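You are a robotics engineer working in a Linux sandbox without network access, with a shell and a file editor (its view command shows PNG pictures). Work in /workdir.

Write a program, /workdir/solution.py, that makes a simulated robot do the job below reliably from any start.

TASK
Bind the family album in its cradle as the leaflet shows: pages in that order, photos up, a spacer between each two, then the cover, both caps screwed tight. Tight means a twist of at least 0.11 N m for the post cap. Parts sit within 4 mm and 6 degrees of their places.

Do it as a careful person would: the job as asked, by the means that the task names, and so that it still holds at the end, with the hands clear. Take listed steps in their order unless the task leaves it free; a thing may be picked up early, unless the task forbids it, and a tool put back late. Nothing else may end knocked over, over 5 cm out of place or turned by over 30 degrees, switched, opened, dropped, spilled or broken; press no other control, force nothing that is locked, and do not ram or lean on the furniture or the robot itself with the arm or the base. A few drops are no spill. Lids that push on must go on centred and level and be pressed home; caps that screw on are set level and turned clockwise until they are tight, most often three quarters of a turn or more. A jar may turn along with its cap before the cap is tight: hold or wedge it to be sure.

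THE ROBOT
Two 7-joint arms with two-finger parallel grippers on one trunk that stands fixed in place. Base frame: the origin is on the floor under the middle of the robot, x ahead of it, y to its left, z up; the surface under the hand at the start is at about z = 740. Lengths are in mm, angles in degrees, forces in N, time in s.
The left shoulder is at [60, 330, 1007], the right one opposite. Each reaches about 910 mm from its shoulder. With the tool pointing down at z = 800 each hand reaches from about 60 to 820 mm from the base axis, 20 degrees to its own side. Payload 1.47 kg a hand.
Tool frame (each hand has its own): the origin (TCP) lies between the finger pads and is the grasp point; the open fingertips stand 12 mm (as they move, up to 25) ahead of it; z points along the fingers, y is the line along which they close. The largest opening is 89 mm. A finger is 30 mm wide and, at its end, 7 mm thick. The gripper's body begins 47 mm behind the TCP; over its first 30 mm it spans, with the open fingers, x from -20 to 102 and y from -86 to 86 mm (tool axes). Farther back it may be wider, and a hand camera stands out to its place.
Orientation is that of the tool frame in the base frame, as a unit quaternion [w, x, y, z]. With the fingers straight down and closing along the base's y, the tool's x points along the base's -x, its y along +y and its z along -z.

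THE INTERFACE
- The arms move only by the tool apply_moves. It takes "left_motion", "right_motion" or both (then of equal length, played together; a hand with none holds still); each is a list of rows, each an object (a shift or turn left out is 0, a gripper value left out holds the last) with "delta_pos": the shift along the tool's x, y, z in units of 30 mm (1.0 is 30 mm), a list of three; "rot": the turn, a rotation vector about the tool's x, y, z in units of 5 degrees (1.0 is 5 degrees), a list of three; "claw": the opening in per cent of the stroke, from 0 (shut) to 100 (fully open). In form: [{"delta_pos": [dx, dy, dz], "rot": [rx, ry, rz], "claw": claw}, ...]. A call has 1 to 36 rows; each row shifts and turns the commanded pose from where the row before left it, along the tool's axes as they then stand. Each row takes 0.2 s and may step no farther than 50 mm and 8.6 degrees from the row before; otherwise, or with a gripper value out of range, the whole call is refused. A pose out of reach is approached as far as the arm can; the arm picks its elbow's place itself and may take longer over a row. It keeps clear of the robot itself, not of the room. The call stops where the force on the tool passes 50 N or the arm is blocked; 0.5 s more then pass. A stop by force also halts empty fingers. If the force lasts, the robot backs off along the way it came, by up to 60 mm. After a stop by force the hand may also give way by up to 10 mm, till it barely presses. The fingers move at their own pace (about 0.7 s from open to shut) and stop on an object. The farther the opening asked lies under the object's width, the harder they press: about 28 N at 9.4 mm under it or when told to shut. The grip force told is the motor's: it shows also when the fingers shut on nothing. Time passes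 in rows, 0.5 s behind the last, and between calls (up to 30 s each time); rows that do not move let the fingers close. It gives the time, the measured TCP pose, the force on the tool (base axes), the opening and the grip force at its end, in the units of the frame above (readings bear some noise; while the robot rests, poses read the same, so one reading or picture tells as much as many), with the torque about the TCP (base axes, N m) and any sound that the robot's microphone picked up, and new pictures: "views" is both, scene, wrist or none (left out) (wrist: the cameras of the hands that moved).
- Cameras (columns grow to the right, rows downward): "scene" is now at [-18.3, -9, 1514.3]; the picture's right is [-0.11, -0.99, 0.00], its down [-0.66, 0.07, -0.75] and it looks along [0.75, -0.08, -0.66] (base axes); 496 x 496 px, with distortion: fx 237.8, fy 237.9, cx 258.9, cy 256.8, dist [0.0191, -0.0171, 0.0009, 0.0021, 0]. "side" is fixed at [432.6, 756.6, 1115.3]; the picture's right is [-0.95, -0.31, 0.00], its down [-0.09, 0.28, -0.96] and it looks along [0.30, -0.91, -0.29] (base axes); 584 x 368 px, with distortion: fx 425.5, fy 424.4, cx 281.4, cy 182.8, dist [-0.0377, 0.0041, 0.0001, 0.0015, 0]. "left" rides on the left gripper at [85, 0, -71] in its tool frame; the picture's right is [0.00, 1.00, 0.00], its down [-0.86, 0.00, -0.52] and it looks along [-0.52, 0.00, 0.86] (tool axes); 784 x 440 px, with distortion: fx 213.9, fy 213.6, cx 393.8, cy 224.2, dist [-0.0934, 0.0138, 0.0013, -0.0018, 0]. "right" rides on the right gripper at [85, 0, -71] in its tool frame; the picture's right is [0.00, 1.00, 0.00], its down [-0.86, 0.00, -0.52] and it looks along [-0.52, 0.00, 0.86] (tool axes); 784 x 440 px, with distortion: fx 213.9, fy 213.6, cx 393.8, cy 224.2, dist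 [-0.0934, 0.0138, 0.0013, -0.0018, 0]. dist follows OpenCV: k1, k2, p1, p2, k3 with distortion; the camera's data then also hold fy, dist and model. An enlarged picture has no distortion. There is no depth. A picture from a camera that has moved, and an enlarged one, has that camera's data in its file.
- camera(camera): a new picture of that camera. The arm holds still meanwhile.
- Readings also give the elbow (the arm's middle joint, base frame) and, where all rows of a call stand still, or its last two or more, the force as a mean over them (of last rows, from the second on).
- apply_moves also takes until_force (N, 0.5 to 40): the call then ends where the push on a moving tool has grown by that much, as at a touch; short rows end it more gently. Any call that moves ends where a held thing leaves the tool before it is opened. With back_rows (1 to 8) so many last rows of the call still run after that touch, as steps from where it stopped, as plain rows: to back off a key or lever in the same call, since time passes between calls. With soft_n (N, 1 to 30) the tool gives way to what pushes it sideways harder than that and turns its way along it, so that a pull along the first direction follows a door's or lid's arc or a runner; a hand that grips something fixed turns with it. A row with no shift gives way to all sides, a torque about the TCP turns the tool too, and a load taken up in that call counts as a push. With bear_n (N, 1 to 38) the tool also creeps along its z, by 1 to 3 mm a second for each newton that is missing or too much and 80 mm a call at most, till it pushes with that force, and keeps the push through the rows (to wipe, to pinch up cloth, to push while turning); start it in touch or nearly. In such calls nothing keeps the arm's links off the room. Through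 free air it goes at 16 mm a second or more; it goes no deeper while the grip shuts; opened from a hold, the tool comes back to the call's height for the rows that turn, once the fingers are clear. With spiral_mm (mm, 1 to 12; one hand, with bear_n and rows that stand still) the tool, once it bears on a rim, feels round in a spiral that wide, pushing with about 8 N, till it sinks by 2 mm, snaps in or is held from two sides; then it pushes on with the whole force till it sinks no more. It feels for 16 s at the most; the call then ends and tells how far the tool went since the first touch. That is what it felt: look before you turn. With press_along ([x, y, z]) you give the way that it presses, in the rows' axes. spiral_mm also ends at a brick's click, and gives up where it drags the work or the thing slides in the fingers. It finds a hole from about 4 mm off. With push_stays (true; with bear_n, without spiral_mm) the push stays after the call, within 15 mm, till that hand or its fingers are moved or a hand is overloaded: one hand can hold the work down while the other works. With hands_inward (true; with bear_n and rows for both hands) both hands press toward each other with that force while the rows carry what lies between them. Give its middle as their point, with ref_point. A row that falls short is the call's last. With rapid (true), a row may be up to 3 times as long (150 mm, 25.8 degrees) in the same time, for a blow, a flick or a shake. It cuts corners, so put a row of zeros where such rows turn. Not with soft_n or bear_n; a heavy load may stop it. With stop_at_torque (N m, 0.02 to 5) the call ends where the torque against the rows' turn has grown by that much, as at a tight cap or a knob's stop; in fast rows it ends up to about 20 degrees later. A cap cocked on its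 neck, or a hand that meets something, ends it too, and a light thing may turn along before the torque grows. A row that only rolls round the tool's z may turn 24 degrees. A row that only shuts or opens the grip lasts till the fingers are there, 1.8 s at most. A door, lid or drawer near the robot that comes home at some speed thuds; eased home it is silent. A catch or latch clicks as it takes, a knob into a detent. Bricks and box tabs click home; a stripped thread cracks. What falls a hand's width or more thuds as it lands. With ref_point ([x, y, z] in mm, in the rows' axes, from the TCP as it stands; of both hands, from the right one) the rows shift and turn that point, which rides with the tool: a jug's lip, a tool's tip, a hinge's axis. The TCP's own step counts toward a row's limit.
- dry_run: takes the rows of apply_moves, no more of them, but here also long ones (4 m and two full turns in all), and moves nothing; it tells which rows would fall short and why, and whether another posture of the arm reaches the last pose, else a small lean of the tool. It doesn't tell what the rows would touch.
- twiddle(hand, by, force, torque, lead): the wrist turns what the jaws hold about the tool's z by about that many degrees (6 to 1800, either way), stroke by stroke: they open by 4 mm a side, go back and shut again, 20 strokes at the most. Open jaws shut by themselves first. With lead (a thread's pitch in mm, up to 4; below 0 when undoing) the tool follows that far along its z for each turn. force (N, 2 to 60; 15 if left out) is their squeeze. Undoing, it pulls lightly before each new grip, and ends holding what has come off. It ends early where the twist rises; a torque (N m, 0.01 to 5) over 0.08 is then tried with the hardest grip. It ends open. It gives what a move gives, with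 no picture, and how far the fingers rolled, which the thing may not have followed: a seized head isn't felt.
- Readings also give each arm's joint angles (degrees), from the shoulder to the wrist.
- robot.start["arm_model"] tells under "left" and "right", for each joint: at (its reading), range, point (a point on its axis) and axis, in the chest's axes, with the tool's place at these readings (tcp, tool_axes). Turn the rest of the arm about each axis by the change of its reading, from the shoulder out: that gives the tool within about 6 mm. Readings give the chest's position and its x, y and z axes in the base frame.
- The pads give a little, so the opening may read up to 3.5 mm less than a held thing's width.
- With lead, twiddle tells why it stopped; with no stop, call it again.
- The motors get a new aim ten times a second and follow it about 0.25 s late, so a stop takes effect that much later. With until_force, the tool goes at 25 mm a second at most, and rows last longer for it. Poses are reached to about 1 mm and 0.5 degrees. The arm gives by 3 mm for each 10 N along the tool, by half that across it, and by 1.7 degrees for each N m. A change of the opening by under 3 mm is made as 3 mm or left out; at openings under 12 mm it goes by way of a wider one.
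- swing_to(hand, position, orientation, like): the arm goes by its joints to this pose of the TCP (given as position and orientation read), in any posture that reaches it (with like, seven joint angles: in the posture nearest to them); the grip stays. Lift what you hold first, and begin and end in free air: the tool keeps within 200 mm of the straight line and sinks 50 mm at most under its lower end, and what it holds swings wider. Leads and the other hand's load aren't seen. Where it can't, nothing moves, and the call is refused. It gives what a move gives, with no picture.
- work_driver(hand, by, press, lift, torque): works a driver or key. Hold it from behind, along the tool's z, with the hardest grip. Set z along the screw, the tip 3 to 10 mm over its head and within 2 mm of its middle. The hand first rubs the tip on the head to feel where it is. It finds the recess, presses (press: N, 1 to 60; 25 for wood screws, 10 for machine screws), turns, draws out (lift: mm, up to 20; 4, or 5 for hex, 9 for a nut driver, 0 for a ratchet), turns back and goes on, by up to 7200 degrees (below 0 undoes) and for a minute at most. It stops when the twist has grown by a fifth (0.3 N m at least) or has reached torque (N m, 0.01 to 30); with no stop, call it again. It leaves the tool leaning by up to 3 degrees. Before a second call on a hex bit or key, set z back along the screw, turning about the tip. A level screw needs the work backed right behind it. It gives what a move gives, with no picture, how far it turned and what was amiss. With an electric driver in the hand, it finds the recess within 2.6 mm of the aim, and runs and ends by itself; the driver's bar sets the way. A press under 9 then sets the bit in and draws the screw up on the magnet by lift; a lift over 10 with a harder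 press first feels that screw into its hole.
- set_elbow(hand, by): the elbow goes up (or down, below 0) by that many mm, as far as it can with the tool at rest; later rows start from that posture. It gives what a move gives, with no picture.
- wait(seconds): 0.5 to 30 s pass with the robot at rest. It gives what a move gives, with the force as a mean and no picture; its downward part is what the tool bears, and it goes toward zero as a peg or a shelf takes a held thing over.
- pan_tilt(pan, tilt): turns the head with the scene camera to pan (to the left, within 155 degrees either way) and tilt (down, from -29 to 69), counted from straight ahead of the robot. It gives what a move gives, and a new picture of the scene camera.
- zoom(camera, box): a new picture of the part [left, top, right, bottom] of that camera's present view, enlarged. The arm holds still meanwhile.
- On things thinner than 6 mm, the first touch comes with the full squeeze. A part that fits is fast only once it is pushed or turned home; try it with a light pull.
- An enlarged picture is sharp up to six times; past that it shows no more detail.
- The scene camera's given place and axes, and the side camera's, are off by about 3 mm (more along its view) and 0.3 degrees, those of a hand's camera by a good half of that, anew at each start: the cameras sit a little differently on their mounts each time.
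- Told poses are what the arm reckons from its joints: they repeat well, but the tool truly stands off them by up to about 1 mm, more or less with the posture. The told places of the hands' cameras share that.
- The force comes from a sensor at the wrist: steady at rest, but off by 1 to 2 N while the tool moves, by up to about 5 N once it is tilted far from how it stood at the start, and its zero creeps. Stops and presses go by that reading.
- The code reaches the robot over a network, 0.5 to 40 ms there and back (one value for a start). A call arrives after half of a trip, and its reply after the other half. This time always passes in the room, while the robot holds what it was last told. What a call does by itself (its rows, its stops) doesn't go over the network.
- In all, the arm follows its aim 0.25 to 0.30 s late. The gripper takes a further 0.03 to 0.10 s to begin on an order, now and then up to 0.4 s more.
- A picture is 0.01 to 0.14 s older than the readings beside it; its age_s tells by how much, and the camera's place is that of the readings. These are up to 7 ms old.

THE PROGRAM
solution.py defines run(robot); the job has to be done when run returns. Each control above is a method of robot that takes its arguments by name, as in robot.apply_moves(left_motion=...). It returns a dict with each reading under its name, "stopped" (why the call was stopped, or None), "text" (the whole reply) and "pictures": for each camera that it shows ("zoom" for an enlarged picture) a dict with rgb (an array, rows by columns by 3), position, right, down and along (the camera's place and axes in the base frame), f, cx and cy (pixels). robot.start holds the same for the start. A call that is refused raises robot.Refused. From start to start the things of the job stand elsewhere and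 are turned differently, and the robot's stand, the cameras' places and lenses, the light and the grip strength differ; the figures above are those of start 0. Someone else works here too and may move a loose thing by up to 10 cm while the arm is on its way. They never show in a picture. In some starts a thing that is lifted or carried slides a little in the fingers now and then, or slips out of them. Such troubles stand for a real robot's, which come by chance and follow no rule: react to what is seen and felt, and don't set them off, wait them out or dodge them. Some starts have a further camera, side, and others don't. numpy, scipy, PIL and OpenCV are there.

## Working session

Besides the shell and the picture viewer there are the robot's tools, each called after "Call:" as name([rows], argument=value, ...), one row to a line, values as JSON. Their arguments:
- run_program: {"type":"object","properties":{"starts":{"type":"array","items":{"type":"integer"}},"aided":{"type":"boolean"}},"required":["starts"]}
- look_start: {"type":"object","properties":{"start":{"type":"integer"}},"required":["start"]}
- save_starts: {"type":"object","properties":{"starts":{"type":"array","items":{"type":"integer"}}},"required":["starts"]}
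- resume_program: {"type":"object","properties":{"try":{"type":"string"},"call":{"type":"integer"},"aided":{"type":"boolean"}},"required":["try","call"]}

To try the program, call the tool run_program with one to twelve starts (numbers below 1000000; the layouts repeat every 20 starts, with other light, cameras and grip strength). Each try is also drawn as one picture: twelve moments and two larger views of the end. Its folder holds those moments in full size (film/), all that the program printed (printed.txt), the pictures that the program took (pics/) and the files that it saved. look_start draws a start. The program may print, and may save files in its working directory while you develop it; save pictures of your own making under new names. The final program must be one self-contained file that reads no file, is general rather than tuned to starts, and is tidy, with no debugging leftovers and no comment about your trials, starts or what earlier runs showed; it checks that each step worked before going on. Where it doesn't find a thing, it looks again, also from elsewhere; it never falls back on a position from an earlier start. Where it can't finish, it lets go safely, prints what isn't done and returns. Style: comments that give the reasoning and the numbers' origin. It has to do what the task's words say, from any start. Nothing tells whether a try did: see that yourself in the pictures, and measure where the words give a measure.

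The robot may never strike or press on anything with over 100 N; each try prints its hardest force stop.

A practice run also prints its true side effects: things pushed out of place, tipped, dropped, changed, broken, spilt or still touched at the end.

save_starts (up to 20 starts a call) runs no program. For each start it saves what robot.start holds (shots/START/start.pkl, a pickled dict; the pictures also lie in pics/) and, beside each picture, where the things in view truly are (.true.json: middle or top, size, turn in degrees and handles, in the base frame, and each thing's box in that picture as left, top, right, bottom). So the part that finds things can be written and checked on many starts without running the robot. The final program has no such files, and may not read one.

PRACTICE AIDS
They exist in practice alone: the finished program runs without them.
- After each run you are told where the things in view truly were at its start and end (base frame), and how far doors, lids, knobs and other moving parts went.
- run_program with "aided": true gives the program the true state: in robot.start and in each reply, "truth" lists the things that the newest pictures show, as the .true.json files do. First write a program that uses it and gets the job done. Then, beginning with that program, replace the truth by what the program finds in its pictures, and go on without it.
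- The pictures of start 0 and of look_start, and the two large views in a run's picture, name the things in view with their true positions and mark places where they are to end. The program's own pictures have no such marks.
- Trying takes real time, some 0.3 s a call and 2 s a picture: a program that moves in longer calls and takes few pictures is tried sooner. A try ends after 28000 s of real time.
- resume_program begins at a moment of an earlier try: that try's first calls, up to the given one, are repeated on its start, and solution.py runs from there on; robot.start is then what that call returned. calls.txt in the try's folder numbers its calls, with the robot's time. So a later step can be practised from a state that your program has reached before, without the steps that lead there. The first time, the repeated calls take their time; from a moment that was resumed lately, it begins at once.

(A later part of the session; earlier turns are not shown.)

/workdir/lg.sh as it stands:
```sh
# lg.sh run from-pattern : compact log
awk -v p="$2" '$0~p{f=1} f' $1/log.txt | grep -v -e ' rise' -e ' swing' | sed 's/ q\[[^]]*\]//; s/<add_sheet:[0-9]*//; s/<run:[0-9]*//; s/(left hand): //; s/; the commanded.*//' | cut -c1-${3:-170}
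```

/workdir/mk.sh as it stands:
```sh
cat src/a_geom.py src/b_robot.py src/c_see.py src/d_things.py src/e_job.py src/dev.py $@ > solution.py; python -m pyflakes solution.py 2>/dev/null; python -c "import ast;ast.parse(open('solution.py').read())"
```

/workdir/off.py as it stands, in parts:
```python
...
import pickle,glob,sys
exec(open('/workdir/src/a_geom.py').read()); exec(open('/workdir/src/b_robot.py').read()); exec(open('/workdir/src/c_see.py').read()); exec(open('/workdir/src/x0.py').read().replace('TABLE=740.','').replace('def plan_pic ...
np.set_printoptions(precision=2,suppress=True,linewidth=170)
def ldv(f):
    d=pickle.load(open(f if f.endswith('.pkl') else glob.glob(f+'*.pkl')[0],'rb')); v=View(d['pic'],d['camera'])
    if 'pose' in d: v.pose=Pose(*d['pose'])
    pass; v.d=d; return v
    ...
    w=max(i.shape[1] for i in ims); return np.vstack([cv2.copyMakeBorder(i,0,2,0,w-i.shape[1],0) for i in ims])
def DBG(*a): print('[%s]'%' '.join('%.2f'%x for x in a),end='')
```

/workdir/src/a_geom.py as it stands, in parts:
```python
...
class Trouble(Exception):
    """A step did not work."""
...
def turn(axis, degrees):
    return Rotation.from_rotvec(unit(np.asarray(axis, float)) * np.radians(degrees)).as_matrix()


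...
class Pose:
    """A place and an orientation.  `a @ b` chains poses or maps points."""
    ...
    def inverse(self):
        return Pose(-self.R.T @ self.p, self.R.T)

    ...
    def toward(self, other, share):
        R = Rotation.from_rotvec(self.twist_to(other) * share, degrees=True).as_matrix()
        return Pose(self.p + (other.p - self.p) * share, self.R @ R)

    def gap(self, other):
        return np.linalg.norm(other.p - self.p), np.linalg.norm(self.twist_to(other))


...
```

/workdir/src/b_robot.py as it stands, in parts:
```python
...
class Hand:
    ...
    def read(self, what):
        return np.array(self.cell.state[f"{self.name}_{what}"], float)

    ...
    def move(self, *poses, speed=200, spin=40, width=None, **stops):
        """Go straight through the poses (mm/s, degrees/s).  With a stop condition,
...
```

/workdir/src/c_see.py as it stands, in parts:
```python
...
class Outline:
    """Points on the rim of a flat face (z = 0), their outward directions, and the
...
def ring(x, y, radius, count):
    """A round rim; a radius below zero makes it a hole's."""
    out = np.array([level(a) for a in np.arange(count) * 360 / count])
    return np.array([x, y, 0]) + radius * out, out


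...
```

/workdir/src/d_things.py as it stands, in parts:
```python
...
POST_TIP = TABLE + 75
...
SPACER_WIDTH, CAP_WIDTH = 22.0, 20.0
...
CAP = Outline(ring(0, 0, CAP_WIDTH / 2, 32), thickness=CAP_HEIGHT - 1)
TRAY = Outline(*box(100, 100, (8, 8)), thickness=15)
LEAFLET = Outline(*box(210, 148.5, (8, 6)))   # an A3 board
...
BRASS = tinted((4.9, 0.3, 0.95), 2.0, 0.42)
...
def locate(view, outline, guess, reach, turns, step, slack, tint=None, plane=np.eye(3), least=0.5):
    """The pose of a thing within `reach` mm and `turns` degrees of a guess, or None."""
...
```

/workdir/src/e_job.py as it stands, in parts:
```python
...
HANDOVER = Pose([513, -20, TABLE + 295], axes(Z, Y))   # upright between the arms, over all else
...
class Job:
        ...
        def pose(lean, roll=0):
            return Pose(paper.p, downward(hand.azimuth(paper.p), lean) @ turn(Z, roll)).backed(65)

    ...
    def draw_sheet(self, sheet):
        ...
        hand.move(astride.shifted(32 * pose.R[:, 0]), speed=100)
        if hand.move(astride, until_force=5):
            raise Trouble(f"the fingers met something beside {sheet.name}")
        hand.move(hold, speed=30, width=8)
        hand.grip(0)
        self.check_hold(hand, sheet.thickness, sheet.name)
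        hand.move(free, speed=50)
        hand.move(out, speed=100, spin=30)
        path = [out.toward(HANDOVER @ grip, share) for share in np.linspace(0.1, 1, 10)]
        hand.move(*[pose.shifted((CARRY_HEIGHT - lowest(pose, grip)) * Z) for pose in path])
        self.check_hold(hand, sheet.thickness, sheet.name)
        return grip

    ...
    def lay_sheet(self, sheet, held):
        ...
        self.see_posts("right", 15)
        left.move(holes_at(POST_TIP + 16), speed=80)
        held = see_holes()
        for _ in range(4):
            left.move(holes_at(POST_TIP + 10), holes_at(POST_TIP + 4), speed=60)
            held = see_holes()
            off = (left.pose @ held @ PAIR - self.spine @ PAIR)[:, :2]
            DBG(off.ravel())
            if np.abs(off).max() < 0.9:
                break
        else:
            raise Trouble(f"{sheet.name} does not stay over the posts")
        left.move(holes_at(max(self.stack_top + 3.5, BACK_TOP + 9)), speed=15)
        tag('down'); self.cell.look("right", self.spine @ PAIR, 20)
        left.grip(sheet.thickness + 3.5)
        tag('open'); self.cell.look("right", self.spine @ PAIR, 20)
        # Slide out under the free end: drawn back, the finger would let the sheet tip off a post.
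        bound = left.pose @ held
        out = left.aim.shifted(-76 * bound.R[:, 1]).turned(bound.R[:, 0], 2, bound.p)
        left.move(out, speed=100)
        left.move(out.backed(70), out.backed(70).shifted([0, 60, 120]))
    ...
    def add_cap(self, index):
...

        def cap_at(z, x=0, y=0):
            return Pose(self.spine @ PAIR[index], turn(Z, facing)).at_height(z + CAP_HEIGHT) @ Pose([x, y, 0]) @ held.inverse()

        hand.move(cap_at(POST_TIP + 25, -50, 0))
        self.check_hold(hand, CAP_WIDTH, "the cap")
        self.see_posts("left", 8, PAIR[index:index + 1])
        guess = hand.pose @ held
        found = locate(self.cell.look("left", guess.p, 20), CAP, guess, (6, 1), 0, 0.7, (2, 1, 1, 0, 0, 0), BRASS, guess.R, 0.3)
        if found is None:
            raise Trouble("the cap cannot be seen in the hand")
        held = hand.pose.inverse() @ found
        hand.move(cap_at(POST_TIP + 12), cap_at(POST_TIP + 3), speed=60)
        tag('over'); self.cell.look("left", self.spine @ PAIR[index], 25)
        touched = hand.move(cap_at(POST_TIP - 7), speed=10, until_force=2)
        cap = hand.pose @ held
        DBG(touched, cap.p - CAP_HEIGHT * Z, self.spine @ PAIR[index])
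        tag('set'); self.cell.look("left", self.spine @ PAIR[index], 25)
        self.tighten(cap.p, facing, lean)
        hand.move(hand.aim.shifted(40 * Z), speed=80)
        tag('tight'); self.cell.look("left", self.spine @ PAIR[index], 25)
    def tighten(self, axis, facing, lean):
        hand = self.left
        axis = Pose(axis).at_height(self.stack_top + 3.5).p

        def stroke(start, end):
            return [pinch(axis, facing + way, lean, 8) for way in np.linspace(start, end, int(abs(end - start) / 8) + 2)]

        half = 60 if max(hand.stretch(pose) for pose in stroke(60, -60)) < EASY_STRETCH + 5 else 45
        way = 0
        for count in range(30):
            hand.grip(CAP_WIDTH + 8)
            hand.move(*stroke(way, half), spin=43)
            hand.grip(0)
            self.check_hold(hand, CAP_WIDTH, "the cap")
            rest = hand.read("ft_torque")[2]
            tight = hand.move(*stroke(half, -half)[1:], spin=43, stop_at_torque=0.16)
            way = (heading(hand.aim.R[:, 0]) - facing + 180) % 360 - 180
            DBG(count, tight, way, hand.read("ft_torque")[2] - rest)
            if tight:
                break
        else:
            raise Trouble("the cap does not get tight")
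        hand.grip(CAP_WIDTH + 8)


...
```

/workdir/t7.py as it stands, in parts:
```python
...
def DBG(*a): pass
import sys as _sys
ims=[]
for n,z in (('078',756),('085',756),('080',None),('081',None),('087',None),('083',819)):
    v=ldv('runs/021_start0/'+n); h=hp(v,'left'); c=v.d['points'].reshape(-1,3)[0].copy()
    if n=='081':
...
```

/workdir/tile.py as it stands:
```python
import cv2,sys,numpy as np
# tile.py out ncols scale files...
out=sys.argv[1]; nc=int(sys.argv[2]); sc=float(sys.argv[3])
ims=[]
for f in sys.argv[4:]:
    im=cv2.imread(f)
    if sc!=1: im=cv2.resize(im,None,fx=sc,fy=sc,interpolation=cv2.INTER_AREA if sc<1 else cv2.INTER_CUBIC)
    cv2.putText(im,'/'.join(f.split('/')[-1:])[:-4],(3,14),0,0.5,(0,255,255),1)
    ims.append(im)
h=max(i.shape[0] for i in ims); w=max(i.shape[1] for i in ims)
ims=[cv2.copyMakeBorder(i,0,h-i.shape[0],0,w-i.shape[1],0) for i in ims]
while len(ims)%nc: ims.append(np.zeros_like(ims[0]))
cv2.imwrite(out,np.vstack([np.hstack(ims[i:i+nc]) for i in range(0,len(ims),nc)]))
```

View /workdir/v/a.jpg

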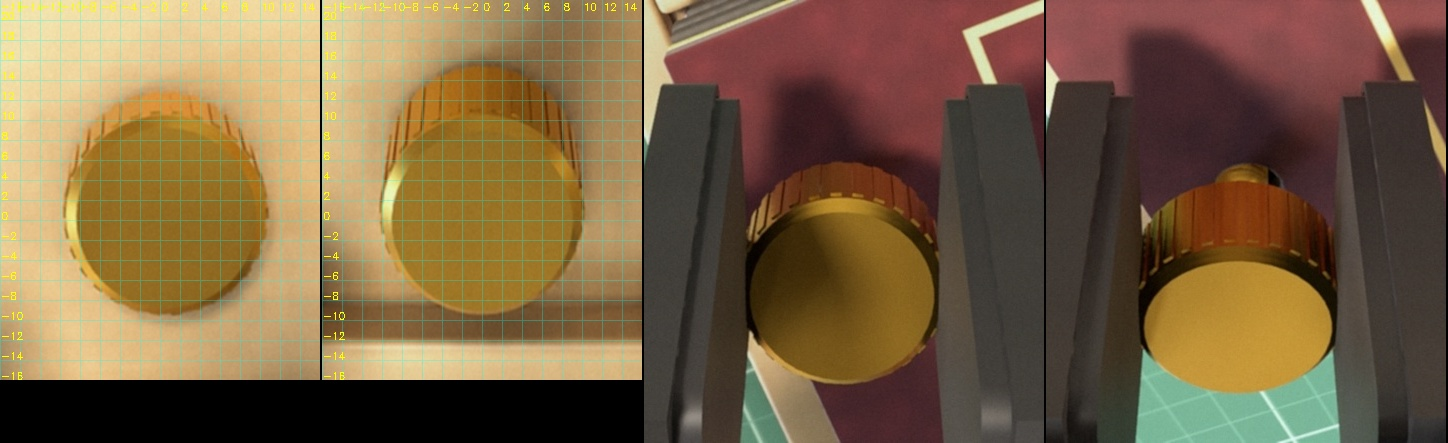

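```bash
cd /workdir && python - <<'E'
import re
p='src/e_job.py'; s=open(p).read()
s=s.replace('''        path = [out.toward(HANDOVER @ grip, share) for share in np.linspace(0.1, 1, 10)]
''','''        near = Pose([470, -230, out.p[2]], out.R)   # draw it in first: turning takes reach
        path = [near.toward(HANDOVER @ grip, share) for share in np.linspace(0, 1, 11)]
''')
s=s.replace('''            if np.abs(off).max() < 0.9:
                break
        else:
            raise Trouble(f"{sheet.name} does not stay over the posts")
''','''            if np.abs(off).max() < 0.8:
                break
        if np.abs(off).max() > 1.5:
            raise Trouble(f"{sheet.name} does not stay over the posts")
''')
s=s.replace('''CAP, guess, (6, 1), 0, 0.7, (2, 1, 1, 0, 0, 0), BRASS, guess.R, 0.3)''','''CAP_FACE, guess, (8, 1), 0, 0.7, (2, 1, 0, 0, 0, 0), BRASS, guess.R, 0.3)''')
s=s.replace('''        held = hand.pose.inverse() @ found
        hand.move(cap_at(POST_TIP + 12)''','''        if guess.gap(found)[0] > 1.5:
            raise Trouble("the cap has slid in the fingers")
        hand.move(cap_at(POST_TIP + 12)''')
s=s.replace("stop_at_torque=0.16","stop_at_torque=0.2")
open(p,'w').write(s)
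p='src/d_things.py'; s=open(p).read()
s=s.replace('''TRAY = Outline''','''CAP_FACE = Outline(ring(0, 0, CAP_WIDTH / 2 - 0.9, 32))   # inside the chamfer
TRAY = Outline''')
open(p,'w').write(s)
E
cat > t8.py <<'E'
exec(open('off.py').read().replace("def DBG(*a): print('[%s]'%' '.join('%.2f'%x for x in a),end='')","import sys as _sys\ndef DBG(*a): print(a[1:3],a[-1].p)"))
R='runs/021_start0/'
for k in ('080','087'):
    v=ldv(R+k); g=Pose(v.d['points'],turn(Z,-23))
    locate(v,CAP_FACE,g,(8,1),0,0.7,(2,1,0,0,0,0),BRASS,g.R,0.3)
E
python t8.py; sh mk.sh; grep -n "holds\|time" runs/021_start0/printed.txt | head -3
```

```text
(0.8433583378791809, 0.96875) [-0.58  0.36  0.  ]
(0.9151450395584106, 1.0) [-0.82  0.02  0.  ]
```

Call:
run_program(starts=[1,2,3,4,5,6,7,8], aided=true)

```text
start 1: the program crashed; ended at 364 s after 261 calls; force stops 0; side effects: none; picture: runs/025_start1/film.png
truly, at the start (base frame, mm): album page middle [492.0, -317.0, 840.0], turned -5.0 degrees; spacer strip middle [559.0, 284.0, 756.0], turned -94.0 degrees; album page middle [576.0, -324.0, 840.0], turned -5.0 degrees; spacer strip middle [555.0, 229.0, 756.0], turned -94.0 degrees; album page middle [451.0, -313.0, 840.0], turned -5.0 degrees; spacer strip middle [551.0, 174.0, 756.0], turned -94.0 degrees; album page middle [536.0, -321.0, 840.0], turned -5.0 degrees; album cover middle [612.0, -327.0, 840.0], turned 174.0 degrees; post cap middle [468.0, 271.0, 750.0], turned 86.0 degrees; post cap middle [463.0, 201.0, 750.0], turned 86.0 degrees; page rack middle [529.0, -320.0, 758.0], turned -95.0 degrees; album back middle [560.0, -30.0, 800.0], turned -90.0 degrees; binding cradle middle [560.0, -30.0, 765.0], turned -90.0 degrees; binding tray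 middle [533.0, 231.0, 747.0], turned -94.0 degrees; checked napkin middle [709.0, -633.0, 760.0], its own corners [[637.0, -584.0, 741.0], [678.0, -693.0, 741.0], [677.0, -669.0, 778.0], [765.0, -512.0, 743.0]], 22% lying open
truly, at the end (base frame, mm): album page middle [560.0, -37.0, 791.0], turned -89.0 degrees; spacer strip middle [558.0, 41.0, 802.0], turned -89.0 degrees; album page middle [560.0, -37.0, 796.0], turned -89.0 degrees; spacer strip middle [560.0, 41.0, 797.0], turned -89.0 degrees; album page middle [560.0, -37.0, 801.0], turned -89.0 degrees; spacer strip middle [560.0, 41.0, 792.0], turned -90.0 degrees; album page middle [560.0, -37.0, 804.0], turned -89.0 degrees; album cover middle [611.0, -339.0, 840.0], turned 176.0 degrees; post cap middle [468.0, 271.0, 750.0], turned 86.0 degrees; post cap middle [463.0, 201.0, 750.0], turned 86.0 degrees; page rack middle [529.0, -320.0, 758.0], turned -94.0 degrees; checked napkin middle [709.0, -633.0, 760.0], its own corners [[637.0, -584.0, 741.0], [678.0, -693.0, 741.0], [677.0, -669.0, 778.0], [765.0, -512.0, 743.0]], 22% lying open; album back middle [561.0, -37.0, 800.0], turned -89.0 degrees; binding cradle middle [560.0, -30.0, 765.0], turned -90.0 degrees
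Traceback (most recent call last):
  File "solution.py", line 1095, in run
    job.add_sheet()
    ~~~~~~~~~~~~~^^
  File "solution.py", line 884, in add_sheet
    held = self.pass_sheet(sheet, self.draw_sheet(sheet))
                                  ~~~~~~~~~~~~~~~^^^^^^^
  File "solution.py", line 797, in draw_sheet
    hand.move(out, speed=100, spin=30)
    ~~~~~~~~~^^^^^^^^^^^^^^^^^^^^^^^^^
  File "solution.py", line 230, in move
    self.arrive(part[-1][1], stopped)
    ~~~~~~~~~~~^^^^^^^^^^^^^^^^^^^^^^
  File "solution.py", line 237, in arrive
    raise Trouble(f"the {self.name} hand did not get to {goal.p.round()}: "
<run_path>.Trouble: the right hand did not get to [ 613. -351. 1129.]: stopped in row 1 (right hand): the held thing left the tool; the commanded pose is now the measured one

start 2: the program ran to its end; ended at 706 s after 450 calls; force stops 0; side effects: none; picture: runs/025_start2/film.png
truly, at the start (base frame, mm): album page middle [430.0, -271.0, 840.0], turned -9.0 degrees; spacer strip middle [522.0, 335.0, 756.0], turned -90.0 degrees; album page middle [513.0, -285.0, 840.0], turned -9.0 degrees; spacer strip middle [522.0, 280.0, 756.0], turned -90.0 degrees; album page middle [389.0, -264.0, 840.0], turned -9.0 degrees; spacer strip middle [522.0, 225.0, 756.0], turned -90.0 degrees; album page middle [473.0, -278.0, 840.0], turned -9.0 degrees; album cover middle [548.0, -291.0, 840.0], turned 170.0 degrees; post cap middle [432.0, 315.0, 750.0], turned 90.0 degrees; post cap middle [432.0, 245.0, 750.0], turned 90.0 degrees; album back middle [510.0, 20.0, 800.0], turned -90.0 degrees; binding cradle middle [510.0, 20.0, 765.0], turned -90.0 degrees; page rack middle [466.0, -277.0, 758.0], turned -99.0 degrees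; binding tray middle [500.0, 280.0, 747.0], turned -90.0 degrees; album leaflet middle [790.0, 53.0, 873.0], turned -106.0 degrees
truly, at the end (base frame, mm): album page middle [510.0, 19.0, 790.0], turned -91.0 degrees; spacer strip middle [511.0, 99.0, 801.0], turned -91.0 degrees; album page middle [509.0, 20.0, 795.0], turned -91.0 degrees; spacer strip middle [512.0, 99.0, 796.0], turned -91.0 degrees; album page middle [510.0, 20.0, 800.0], turned -91.0 degrees; spacer strip middle [511.0, 98.0, 791.0], turned -90.0 degrees; album page middle [510.0, 20.0, 804.0], turned -91.0 degrees; album cover middle [510.0, 20.0, 806.0], turned -91.0 degrees; post cap middle [471.0, 98.0, 813.0], turned 22.0 degrees; post cap middle [551.0, 98.0, 813.0], turned 29.0 degrees; page rack middle [466.0, -277.0, 758.0], turned -99.0 degrees; binding tray middle [500.0, 280.0, 747.0], turned -90.0 degrees

start 3: the program crashed; ended at 224 s after 167 calls; force stops 0; side effects: none; picture: runs/025_start3/film.png
truly, at the start (base frame, mm): album page middle [493.0, -163.0, 840.0], turned -10.0 degrees; spacer strip middle [572.0, 435.0, 756.0], turned -90.0 degrees; album page middle [576.0, -178.0, 840.0], turned -10.0 degrees; spacer strip middle [572.0, 380.0, 756.0], turned -90.0 degrees; album page middle [452.0, -156.0, 840.0], turned -10.0 degrees; spacer strip middle [572.0, 325.0, 756.0], turned -90.0 degrees; album page middle [536.0, -171.0, 840.0], turned -10.0 degrees; album cover middle [611.0, -184.0, 840.0], turned 169.0 degrees; post cap middle [482.0, 415.0, 750.0], turned 90.0 degrees; post cap middle [482.0, 345.0, 750.0], turned 90.0 degrees; album back middle [560.0, 120.0, 800.0], turned -90.0 degrees; page rack middle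 [529.0, -170.0, 758.0], turned -100.0 degrees; binding cradle middle [560.0, 120.0, 765.0], turned -90.0 degrees; binding tray middle [550.0, 380.0, 747.0], turned -90.0 degrees
truly, at the end (base frame, mm): album page middle [493.0, -163.0, 840.0], turned -10.0 degrees; spacer strip middle [572.0, 435.0, 756.0], turned -90.0 degrees; album page middle [559.0, 102.0, 795.0], turned -91.0 degrees; spacer strip middle [561.0, 181.0, 797.0], turned -90.0 degrees; album page middle [452.0, -156.0, 840.0], turned -10.0 degrees; spacer strip middle [561.0, 182.0, 792.0], turned -91.0 degrees; album page middle [536.0, -171.0, 840.0], turned -10.0 degrees; album cover middle [560.0, 103.0, 789.0], turned -91.0 degrees; post cap middle [482.0, 415.0, 750.0], turned 90.0 degrees; post cap middle [482.0, 345.0, 750.0], turned 90.0 degrees; page rack middle [529.0, -170.0, 758.0], turned -100.0 degrees; album back middle [560.0, 103.0, 800.0], turned -91.0 degrees; binding cradle middle [560.0, 120.0, 765.0], turned -90.0 degrees; binding tray middle [550.0, 380.0, 747.0], turned -90.0 degrees
Traceback (most recent call last):
  File "solution.py", line 1095, in run
    job.add_sheet()
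    ~~~~~~~~~~~~~^^
  File "solution.py", line 884, in add_sheet
    held = self.pass_sheet(sheet, self.draw_sheet(sheet))
                                  ~~~~~~~~~~~~~~~^^^^^^^
  File "solution.py", line 785, in draw_sheet
    raise Trouble(f"{sheet.name} is not where it was seen")
<run_path>.Trouble: page 3 is not where it was seen

start 4: the program ran to its end; ended at 765 s after 458 calls; force stops 0; side effects: none; picture: runs/025_start4/film.png
truly, at the start (base frame, mm): album page middle [603.0, -222.0, 840.0], turned 8.0 degrees; spacer strip middle [699.0, 377.0, 756.0], turned -99.0 degrees; album page middle [686.0, -210.0, 840.0], turned 8.0 degrees; spacer strip middle [691.0, 323.0, 756.0], turned -99.0 degrees; album page middle [561.0, -227.0, 840.0], turned 8.0 degrees; spacer strip middle [682.0, 268.0, 756.0], turned -99.0 degrees; album page middle [646.0, -216.0, 840.0], turned 8.0 degrees; album cover middle [722.0, -206.0, 840.0], turned -173.0 degrees; post cap middle [607.0, 371.0, 750.0], turned 81.0 degrees; post cap middle [581.0, 314.0, 750.0], turned 28.0 degrees; album back middle [660.0, 70.0, 800.0], turned -90.0 degrees
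truly, at the end (base frame, mm): album page middle [659.0, 71.0, 790.0], turned -91.0 degrees; spacer strip middle [661.0, 149.0, 796.0], turned -90.0 degrees; album page middle [659.0, 70.0, 795.0], turned -90.0 degrees; spacer strip middle [661.0, 149.0, 801.0], turned -90.0 degrees; album page middle [659.0, 71.0, 800.0], turned -90.0 degrees; spacer strip middle [660.0, 149.0, 791.0], turned -90.0 degrees; album page middle [660.0, 71.0, 804.0], turned -90.0 degrees; album cover middle [660.0, 71.0, 806.0], turned -90.0 degrees; post cap middle [700.0, 148.0, 813.0], turned 56.0 degrees; post cap middle [620.0, 149.0, 813.0], turned -5.0 degrees

start 5: the program crashed; ended at 76 s after 44 calls; force stops 0; side effects: album page pink is still touched; picture: runs/025_start5/film.png
truly, at the start (base frame, mm): album page middle [546.0, -373.0, 840.0], turned 1.0 degrees; spacer strip middle [602.0, 233.0, 756.0], turned -93.0 degrees; album page middle [630.0, -371.0, 840.0], turned 1.0 degrees; spacer strip middle [599.0, 178.0, 756.0], turned -93.0 degrees; album page middle [504.0, -374.0, 840.0], turned 1.0 degrees; spacer strip middle [597.0, 123.0, 756.0], turned -93.0 degrees; album page middle [589.0, -372.0, 840.0], turned 1.0 degrees; album cover middle [665.0, -370.0, 840.0], turned -179.0 degrees; post cap middle [498.0, 205.0, 750.0], turned 91.0 degrees; post cap middle [505.0, 135.0, 750.0], turned -169.0 degrees; page rack middle [582.0, -372.0, 758.0], turned -89.0 degrees; album back middle [610.0, -80.0, 800.0], turned -90.0 degrees; binding cradle middle [610.0, -80.0, 765.0], turned -90.0 degrees; binding tray middle [577.0, 179.0, 747.0], turned -93.0 degrees
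truly, at the end (base frame, mm): album page middle [513.0, -18.0, 1034.0], turned -142.0 degrees; spacer strip middle [602.0, 233.0, 756.0], turned -93.0 degrees; album page middle [630.0, -371.0, 840.0], turned 1.0 degrees; spacer strip middle [599.0, 178.0, 756.0], turned -93.0 degrees; album page middle [504.0, -374.0, 840.0], turned 1.0 degrees; spacer strip middle [597.0, 123.0, 756.0], turned -93.0 degrees; album page middle [589.0, -372.0, 840.0], turned 1.0 degrees; album cover middle [665.0, -370.0, 840.0], turned 5.0 degrees; post cap middle [498.0, 205.0, 750.0], turned 91.0 degrees; post cap middle [505.0, 135.0, 750.0], turned -169.0 degrees; album back middle [610.0, -80.0, 800.0], turned -90.0 degrees; binding tray middle [577.0, 179.0, 747.0], turned -93.0 degrees; binding cradle middle [610.0, -80.0, 765.0], turned -90.0 degrees
Traceback (most recent call last):
  File "solution.py", line 1095, in run
    job.add_sheet()
    ~~~~~~~~~~~~~^^
  File "solution.py", line 884, in add_sheet
    held = self.pass_sheet(sheet, self.draw_sheet(sheet))
  File "solution.py", line 818, in pass_sheet
    raise Trouble(f"{sheet.name} cannot be seen in the right hand")
<run_path>.Trouble: page 1 cannot be seen in the right hand

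start 6: the program ran to its end; ended at 794 s after 490 calls; force stops 0; side effects: none; picture: runs/025_start6/film.png
truly, at the start (base frame, mm): album page middle [635.0, -300.0, 840.0], turned -5.0 degrees; spacer strip middle [724.0, 283.0, 756.0], turned -91.0 degrees; album page middle [718.0, -307.0, 840.0], turned -5.0 degrees; spacer strip middle [724.0, 228.0, 756.0], turned -91.0 degrees; album page middle [593.0, -297.0, 840.0], turned -5.0 degrees; spacer strip middle [723.0, 173.0, 756.0], turned -91.0 degrees; album page middle [678.0, -304.0, 840.0], turned -5.0 degrees; album cover middle [754.0, -310.0, 840.0], turned 174.0 degrees; post cap middle [634.0, 264.0, 750.0], turned 89.0 degrees; post cap middle [633.0, 194.0, 750.0], turned 89.0 degrees; album back middle [710.0, -30.0, 800.0], turned -90.0 degrees
truly, at the end (base frame, mm): album page middle [711.0, -30.0, 790.0], turned -90.0 degrees; spacer strip middle [711.0, 49.0, 791.0], turned -90.0 degrees; album page middle [711.0, -29.0, 795.0], turned -90.0 degrees; spacer strip middle [711.0, 49.0, 796.0], turned -90.0 degrees; album page middle [711.0, -29.0, 800.0], turned -90.0 degrees; spacer strip middle [712.0, 49.0, 801.0], turned -90.0 degrees; album page middle [711.0, -29.0, 804.0], turned -90.0 degrees; album cover middle [711.0, -29.0, 806.0], turned -90.0 degrees; post cap middle [751.0, 49.0, 813.0], turned 58.0 degrees; post cap middle [671.0, 49.0, 813.0], turned -71.0 degrees

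start 7: the program crashed; ended at 440 s after 308 calls; force stops 0; side effects: album cap is still touched; picture: runs/025_start7/film.png
truly, at the start (base frame, mm): album page middle [605.0, -192.0, 840.0], turned 7.0 degrees; spacer strip middle [678.0, 436.0, 756.0], turned -101.0 degrees; album page middle [689.0, -183.0, 840.0], turned 7.0 degrees; spacer strip middle [668.0, 382.0, 756.0], turned -101.0 degrees; album page middle [563.0, -197.0, 840.0], turned 7.0 degrees; spacer strip middle [658.0, 328.0, 756.0], turned -101.0 degrees; album page middle [648.0, -187.0, 840.0], turned 7.0 degrees; album cover middle [724.0, -178.0, 840.0], turned -174.0 degrees; post cap middle [587.0, 441.0, 750.0], turned 64.0 degrees; post cap middle [564.0, 379.0, 750.0], turned -120.0 degrees; album back middle [660.0, 120.0, 800.0], turned -90.0 degrees; binding cradle middle [660.0, 120.0, 765.0], turned -90.0 degrees; page rack middle [641.0, -188.0, 758.0], turned -83.0 degrees; binding tray middle [646.0, 386.0, 747.0], turned -101.0 degrees
truly, at the end (base frame, mm): album page middle [660.0, 120.0, 790.0], turned -90.0 degrees; spacer strip middle [660.0, 200.0, 796.0], turned -90.0 degrees; album page middle [659.0, 120.0, 795.0], turned -90.0 degrees; spacer strip middle [661.0, 200.0, 801.0], turned -90.0 degrees; album page middle [660.0, 122.0, 800.0], turned -90.0 degrees; spacer strip middle [661.0, 198.0, 791.0], turned -90.0 degrees; album page middle [660.0, 122.0, 803.0], turned -90.0 degrees; album cover middle [660.0, 122.0, 806.0], turned -90.0 degrees; post cap middle [650.0, 211.0, 846.0], turned 64.0 degrees; post cap middle [564.0, 379.0, 750.0], turned -120.0 degrees; album back middle [660.0, 121.0, 800.0], turned -90.0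 degrees; binding cradle middle [660.0, 120.0, 765.0], turned -90.0 degrees; binding tray middle [646.0, 386.0, 747.0], turned -101.0 degrees; album leaflet middle [933.0, 247.0, 873.0], turned -76.0 degrees; page rack middle [641.0, -188.0, 758.0], turned -84.0 degrees
truly, parts that move: brown carton back bottom flap turns from 90 (shut) to 0 (open) degrees: 0 at the start, 0 to 0 on the way, 0 at the end; brown carton left bottom flap turns from 90 (shut) to 0 (open) degrees: 0 at the start, 0 to 0 on the way, 0 at the end
Traceback (most recent call last):
  File "solution.py", line 1097, in run
    job.add_cap(1)
    ~~~~~~~~~~~^^^
  File "solution.py", line 1053, in add_cap
    raise Trouble("the cap has slid in the fingers")
<run_path>.Trouble: the cap has slid in the fingers

start 8: the program crashed; ended at 151 s after 103 calls; force stops 0; side effects: none; picture: runs/025_start8/film.png
truly, at the start (base frame, mm): album page middle [579.0, -292.0, 840.0], turned 25.0 degrees; spacer strip middle [710.0, 329.0, 756.0], turned -99.0 degrees; album page middle [656.0, -257.0, 840.0], turned 25.0 degrees; spacer strip middle [701.0, 275.0, 756.0], turned -99.0 degrees; album page middle [541.0, -310.0, 840.0], turned 25.0 degrees; spacer strip middle [692.0, 220.0, 756.0], turned -99.0 degrees; album page middle [619.0, -274.0, 840.0], turned 25.0 degrees; album cover middle [688.0, -242.0, 840.0], turned -156.0 degrees; post cap middle [618.0, 323.0, 750.0], turned 81.0 degrees; post cap middle [607.0, 254.0, 750.0], turned 81.0 degrees; album back middle [660.0, 20.0, 800.0], turned -90.0 degrees; binding cradle middle [660.0, 20.0, 765.0], turned -90.0 degrees; binding tray middle [679.0, 278.0, 747.0], turned -99.0 degrees; page rack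 middle [612.0, -277.0, 758.0], turned -65.0 degrees
truly, at the end (base frame, mm): album page middle [660.0, 13.0, 791.0], turned -89.0 degrees; spacer strip middle [710.0, 329.0, 756.0], turned -99.0 degrees; album page middle [656.0, -259.0, 840.0], turned 25.0 degrees; spacer strip middle [659.0, 91.0, 792.0], turned -89.0 degrees; album page middle [541.0, -310.0, 840.0], turned 25.0 degrees; spacer strip middle [692.0, 220.0, 756.0], turned -99.0 degrees; album page middle [619.0, -274.0, 840.0], turned 25.0 degrees; album cover middle [688.0, -242.0, 840.0], turned 26.0 degrees; post cap middle [618.0, 323.0, 750.0], turned 81.0 degrees; post cap middle [607.0, 254.0, 750.0], turned 81.0 degrees; page rack middle [612.0, -277.0, 758.0], turned -65.0 degrees; album back middle [661.0, 13.0, 800.0], turned -89.0 degrees; binding cradle middle [660.0, 20.0, 765.0], turned -90.0 degrees; checked napkin middle [809.0, -583.0, 760.0], its own corners [[737.0, -534.0, 741.0], [778.0, -643.0, 741.0], [777.0, -619.0, 778.0], [865.0, -462.0, 743.0]], 22% lying open
Traceback (most recent call last):
  File "solution.py", line 1095, in run
    job.add_sheet()
    ~~~~~~~~~~~~~^^
  File "solution.py", line 884, in add_sheet
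    held = self.pass_sheet(sheet, self.draw_sheet(sheet))
                                  ~~~~~~~~~~~~~~~^^^^^^^
  File "solution.py", line 796, in draw_sheet
    hand.move(free, speed=50)
    ~~~~~~~~~^^^^^^^^^^^^^^^^
  File "solution.py", line 230, in move
    self.arrive(part[-1][1], stopped)
    ~~~~~~~~~~~^^^^^^^^^^^^^^^^^^^^^^
  File "solution.py", line 237, in arrive
    raise Trouble(f"the {self.name} hand did not get to {goal.p.round()}: "
<run_path>.Trouble: the right hand did not get to [ 677. -274.  968.]: stopped in row 4 (right hand): the held thing left the tool; the commanded pose is now the measured one
```

```bash
cd /workdir && for s in 1 8; do echo == $s; sh lg.sh runs/025_start$s 'draw_sheet' 175 | tail -9; done; echo == 5;  sh lg.sh runs/025_start5 'draw_sheet' 175 | tail -14; echo == 7; sh lg.sh runs/025_start7 'find_part' 175 | tail -14; echo == 3; grep '#' runs/025_start3/log.txt | grep -e see_rack -e draw_sheet -e leaflet | cut -c1-150
```

```text
== 1
   #64 locate: lay_sheet 0.56 0.96 p[558.45  40.04 805.  ] r[0.  0.  1.1] moved p[-0.63 -0.54  0.  ] r[ 0.   0.  -0.1]
254 t357 r draw_sheet:778 p[576.4, -346.9, 1011.5] F[0.8, 0.5, 1.0] T[-0.07, 0.13, -0.01] w18.5 g0   
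   #65 draw_sheet: 0.61 0.97 [ 611.28 -325.84  930.6 ] 0.44
256 t358 r draw_sheet:790 p[609.3, -351.5, 966.7] F[1.1, 1.2, 0.1] T[-0.18, 0.15, 0.01] w18.5 g0   
257 t360 r draw_sheet:791 p[608.8, -350.5, 933.5] F[1.4, 1.1, 0.5] T[-0.17, 0.21, 0.01] w18.5 g0   
258 t362 r draw_sheet:793 p[610.9, -351.6, 933.8] F[0.7, 1.1, 0.0] T[-0.17, 0.11, 0.0] w8.9 g0   
259 t363 r draw_sheet:794 p[610.9, -351.6, 933.8] F[0.8, 1.1, 0.1] T[-0.18, 0.14, 0.01] w3.0 g25   
260 t364 r draw_sheet:796 p[610.5, -351.4, 968.6] F[1.1, 1.2, 0.6] T[-0.19, 0.16, 0.0] w0.0 g23   
261 t364 r draw_sheet:797 p[610.5, -351.3, 968.4] F[1.1, 1.0, 0.6] T[-0.16, 0.16, 0.0] w0.0 g23  stopped in row 1 (right hand): the held thing left the tool
== 8
   #27 find_posts: 0.78 1.00 p[660.2   91.11 815.43] r[0.  0.  0.9]
   #27 locate: add_spacer 0.85 1.00 p[659.93  90.57 794.68] r[0. 0. 1.] moved p[0.23 0.59 1.68] r[0.  0.  0.1]
97 t144 r draw_sheet:778 p[647.8, -293.3, 1010.7] F[-0.1, 0.4, -0.2] T[-0.03, -0.03, -0.01] w18.3 g0   
   #28 draw_sheet: 0.80 1.00 [ 662.52 -253.12  929.02] 5.06
99 t146 r draw_sheet:790 p[674.7, -275.4, 965.6] F[-0.3, 0.0, -0.3] T[0.0, -0.04, 0.02] w18.3 g0   
100 t148 r draw_sheet:791 p[672.1, -276.7, 934.2] F[-0.2, 0.2, -0.1] T[-0.03, -0.03, 0.02] w18.3 g0   
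101 t149 r draw_sheet:793 p[673.9, -275.8, 934.3] F[-0.1, 0.4, -0.1] T[-0.06, -0.01, 0.02] w8.4 g0   
102 t150 r draw_sheet:794 p[674.0, -275.8, 934.3] F[-0.1, 0.2, -0.2] T[-0.01, -0.05, -0.05] w2.1 g24   
103 t151 r draw_sheet:796 p[676.6, -274.5, 968.4] F[0.1, 0.3, 0.2] T[-0.04, 0.02, 0.0] w0.0 g23  stopped in row 4 (right hand): the held thing left the tool
== 5
34 t58 r draw_sheet:778 p[522.8, -394.3, 1011.8] F[0.2, 0.1, 0.6] T[-0.02, 0.05, 0.01] w17.7 g0   
   #12 draw_sheet: 0.81 1.00 [ 555.35 -372.79  929.84] 5.53
36 t60 r draw_sheet:790 p[559.1, -397.2, 965.6] F[0.2, 0.1, 0.3] T[-0.02, 0.02, 0.01] w17.7 g0   
37 t62 r draw_sheet:791 p[555.2, -397.5, 934.2] F[0.0, -0.1, 0.3] T[0.0, -0.01, 0.03] w17.7 g0   
38 t63 r draw_sheet:793 p[557.0, -397.4, 934.4] F[0.2, -0.2, 0.2] T[0.01, 0.02, 0.0] w7.5 g0   
39 t64 r draw_sheet:794 p[557.0, -397.4, 934.4] F[0.1, 0.0, 0.2] T[0.0, -0.01, -0.01] w2.1 g24   
40 t65 r draw_sheet:796 p[560.7, -397.4, 968.1] F[0.3, 0.0, -0.4] T[-0.01, 0.04, 0.01] w2.1 g24   
41 t68 r draw_sheet:797 p[575.7, -397.1, 1127.5] F[0.3, 0.2, -0.5] T[-0.04, 0.03, 0.02] w2.1 g24   
42 t73 r draw_sheet:800 p[487.9, -19.8, 1129.0] F[0.5, 0.1, -0.3] T[-0.02, 0.08, 0.0] w2.1 g24   
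   #13 locate: pass_sheet 0.40 0.90 p[ 515.28  -17.97 1033.03] r[-69.  -69.  -68.9] moved p[-1.97  2.39  1.29] r[0.  0.  0.4]
== 7
   #72 locate: square_up 0.84 1.00 p[659.95 122.98 808.  ] r[  0.    0.  -89.8] moved p[-12.38   0.64   0.  ] r[ 0.   0.  -0.8]
   #72 square_up: p[0.31 0.7  0.  ] r[0.  0.  0.1]
297 t430 l find_part:942<add_cap:1027 p[613.9, 386.5, 910.8] F[0.4, -0.5, 0.3] T[0.03, 0.09, 0.04] w88.7 g0   
   #73 find_part: 0.88 1.00 p[586.62 440.75 756.  ] r[0. 0. 0.]
   #73 locate: add_cap 0.79 0.88 p[647.9  386.38 755.  ] r[  0.   0. -11.] moved p[-2.1  -3.62  0.  ] r[  0.   0. -11.]
299 t432 l add_cap:1035 p[584.1, 439.3, 812.4] F[0.3, -0.5, 0.4] T[0.05, 0.04, 0.0] w33.7 g0   
   #74 locate: add_cap 0.86 0.91 p[586.71 440.69 756.  ] r[0. 0. 0.] moved p[ 0.09 -0.06  0.  ] r[0. 0. 0.]
301 t432 l pick:953<add_cap:1039 p[594.7, 439.3, 785.7] F[0.3, -0.2, 0.8] T[0.03, 0.04, 0.0] w33.7 g0   
302 t434 l pick:954<add_cap:1039 p[594.6, 438.9, 772.0] F[0.2, -0.3, 0.7] T[0.04, 0.04, -0.01] w33.7 g0   
303 t434 l pick:956<add_cap:1039 p[594.6, 438.9, 772.1] F[0.0, -0.4, 0.8] T[0.04, 0.04, -0.01] w19.0 g28   
304 t436 l pick:959<add_cap:1039 p[594.5, 439.2, 797.8] F[0.2, -0.1, 0.6] T[-0.01, 0.03, 0.0] w19.0 g28   
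306 t440 l add_cap:1045 p[658.2, 209.5, 867.6] F[0.2, -0.4, 0.3] T[0.04, 0.04, -0.01] w19.0 g28   
   #75 find_posts: 0.85 0.95 p[660.01 198.67 815.  ] r[0.  0.  0.2]
   #76 locate: add_cap 0.92 1.00 p[648.77 211.26 851.48] r[  0.1  -0.1 -11.3] moved p[-1.54 -0.12  0.  ] r[0. 0. 0.]
== 3
   #2 see_leaflet: 0.87 1.00
   #11 see_rack: 0.88 [0.52, 0.87, 0.39, 0.21, 0.67]
   #12 draw_sheet: 0.48 0.97 [ 611.62 -183.51  930.4 ] 0.45
   #29 draw_sheet: 0.83 0.97 [ 585.91 -178.89  930.05] 5.36
   #45 see_rack: 0.51 [0.39, 0.17, 0.13]
   #47 see_rack: 0.54 [0.49, 0.16, 0.13]
   #48 draw_sheet: 0.23 0.78 [592.45 -63.54 929.65] 3.03
```

```bash
cd /workdir/runs && python ../tile.py ../v/a.jpg 3 0.6 025_start3/002*.jpg 025_start3/011*.jpg 025_start3/012*.jpg 025_start5/012*.jpg 025_start5/013*.jpg $(ls 025_start7/*add_cap.jpg | tail -1)
```

```text
(no output)
```

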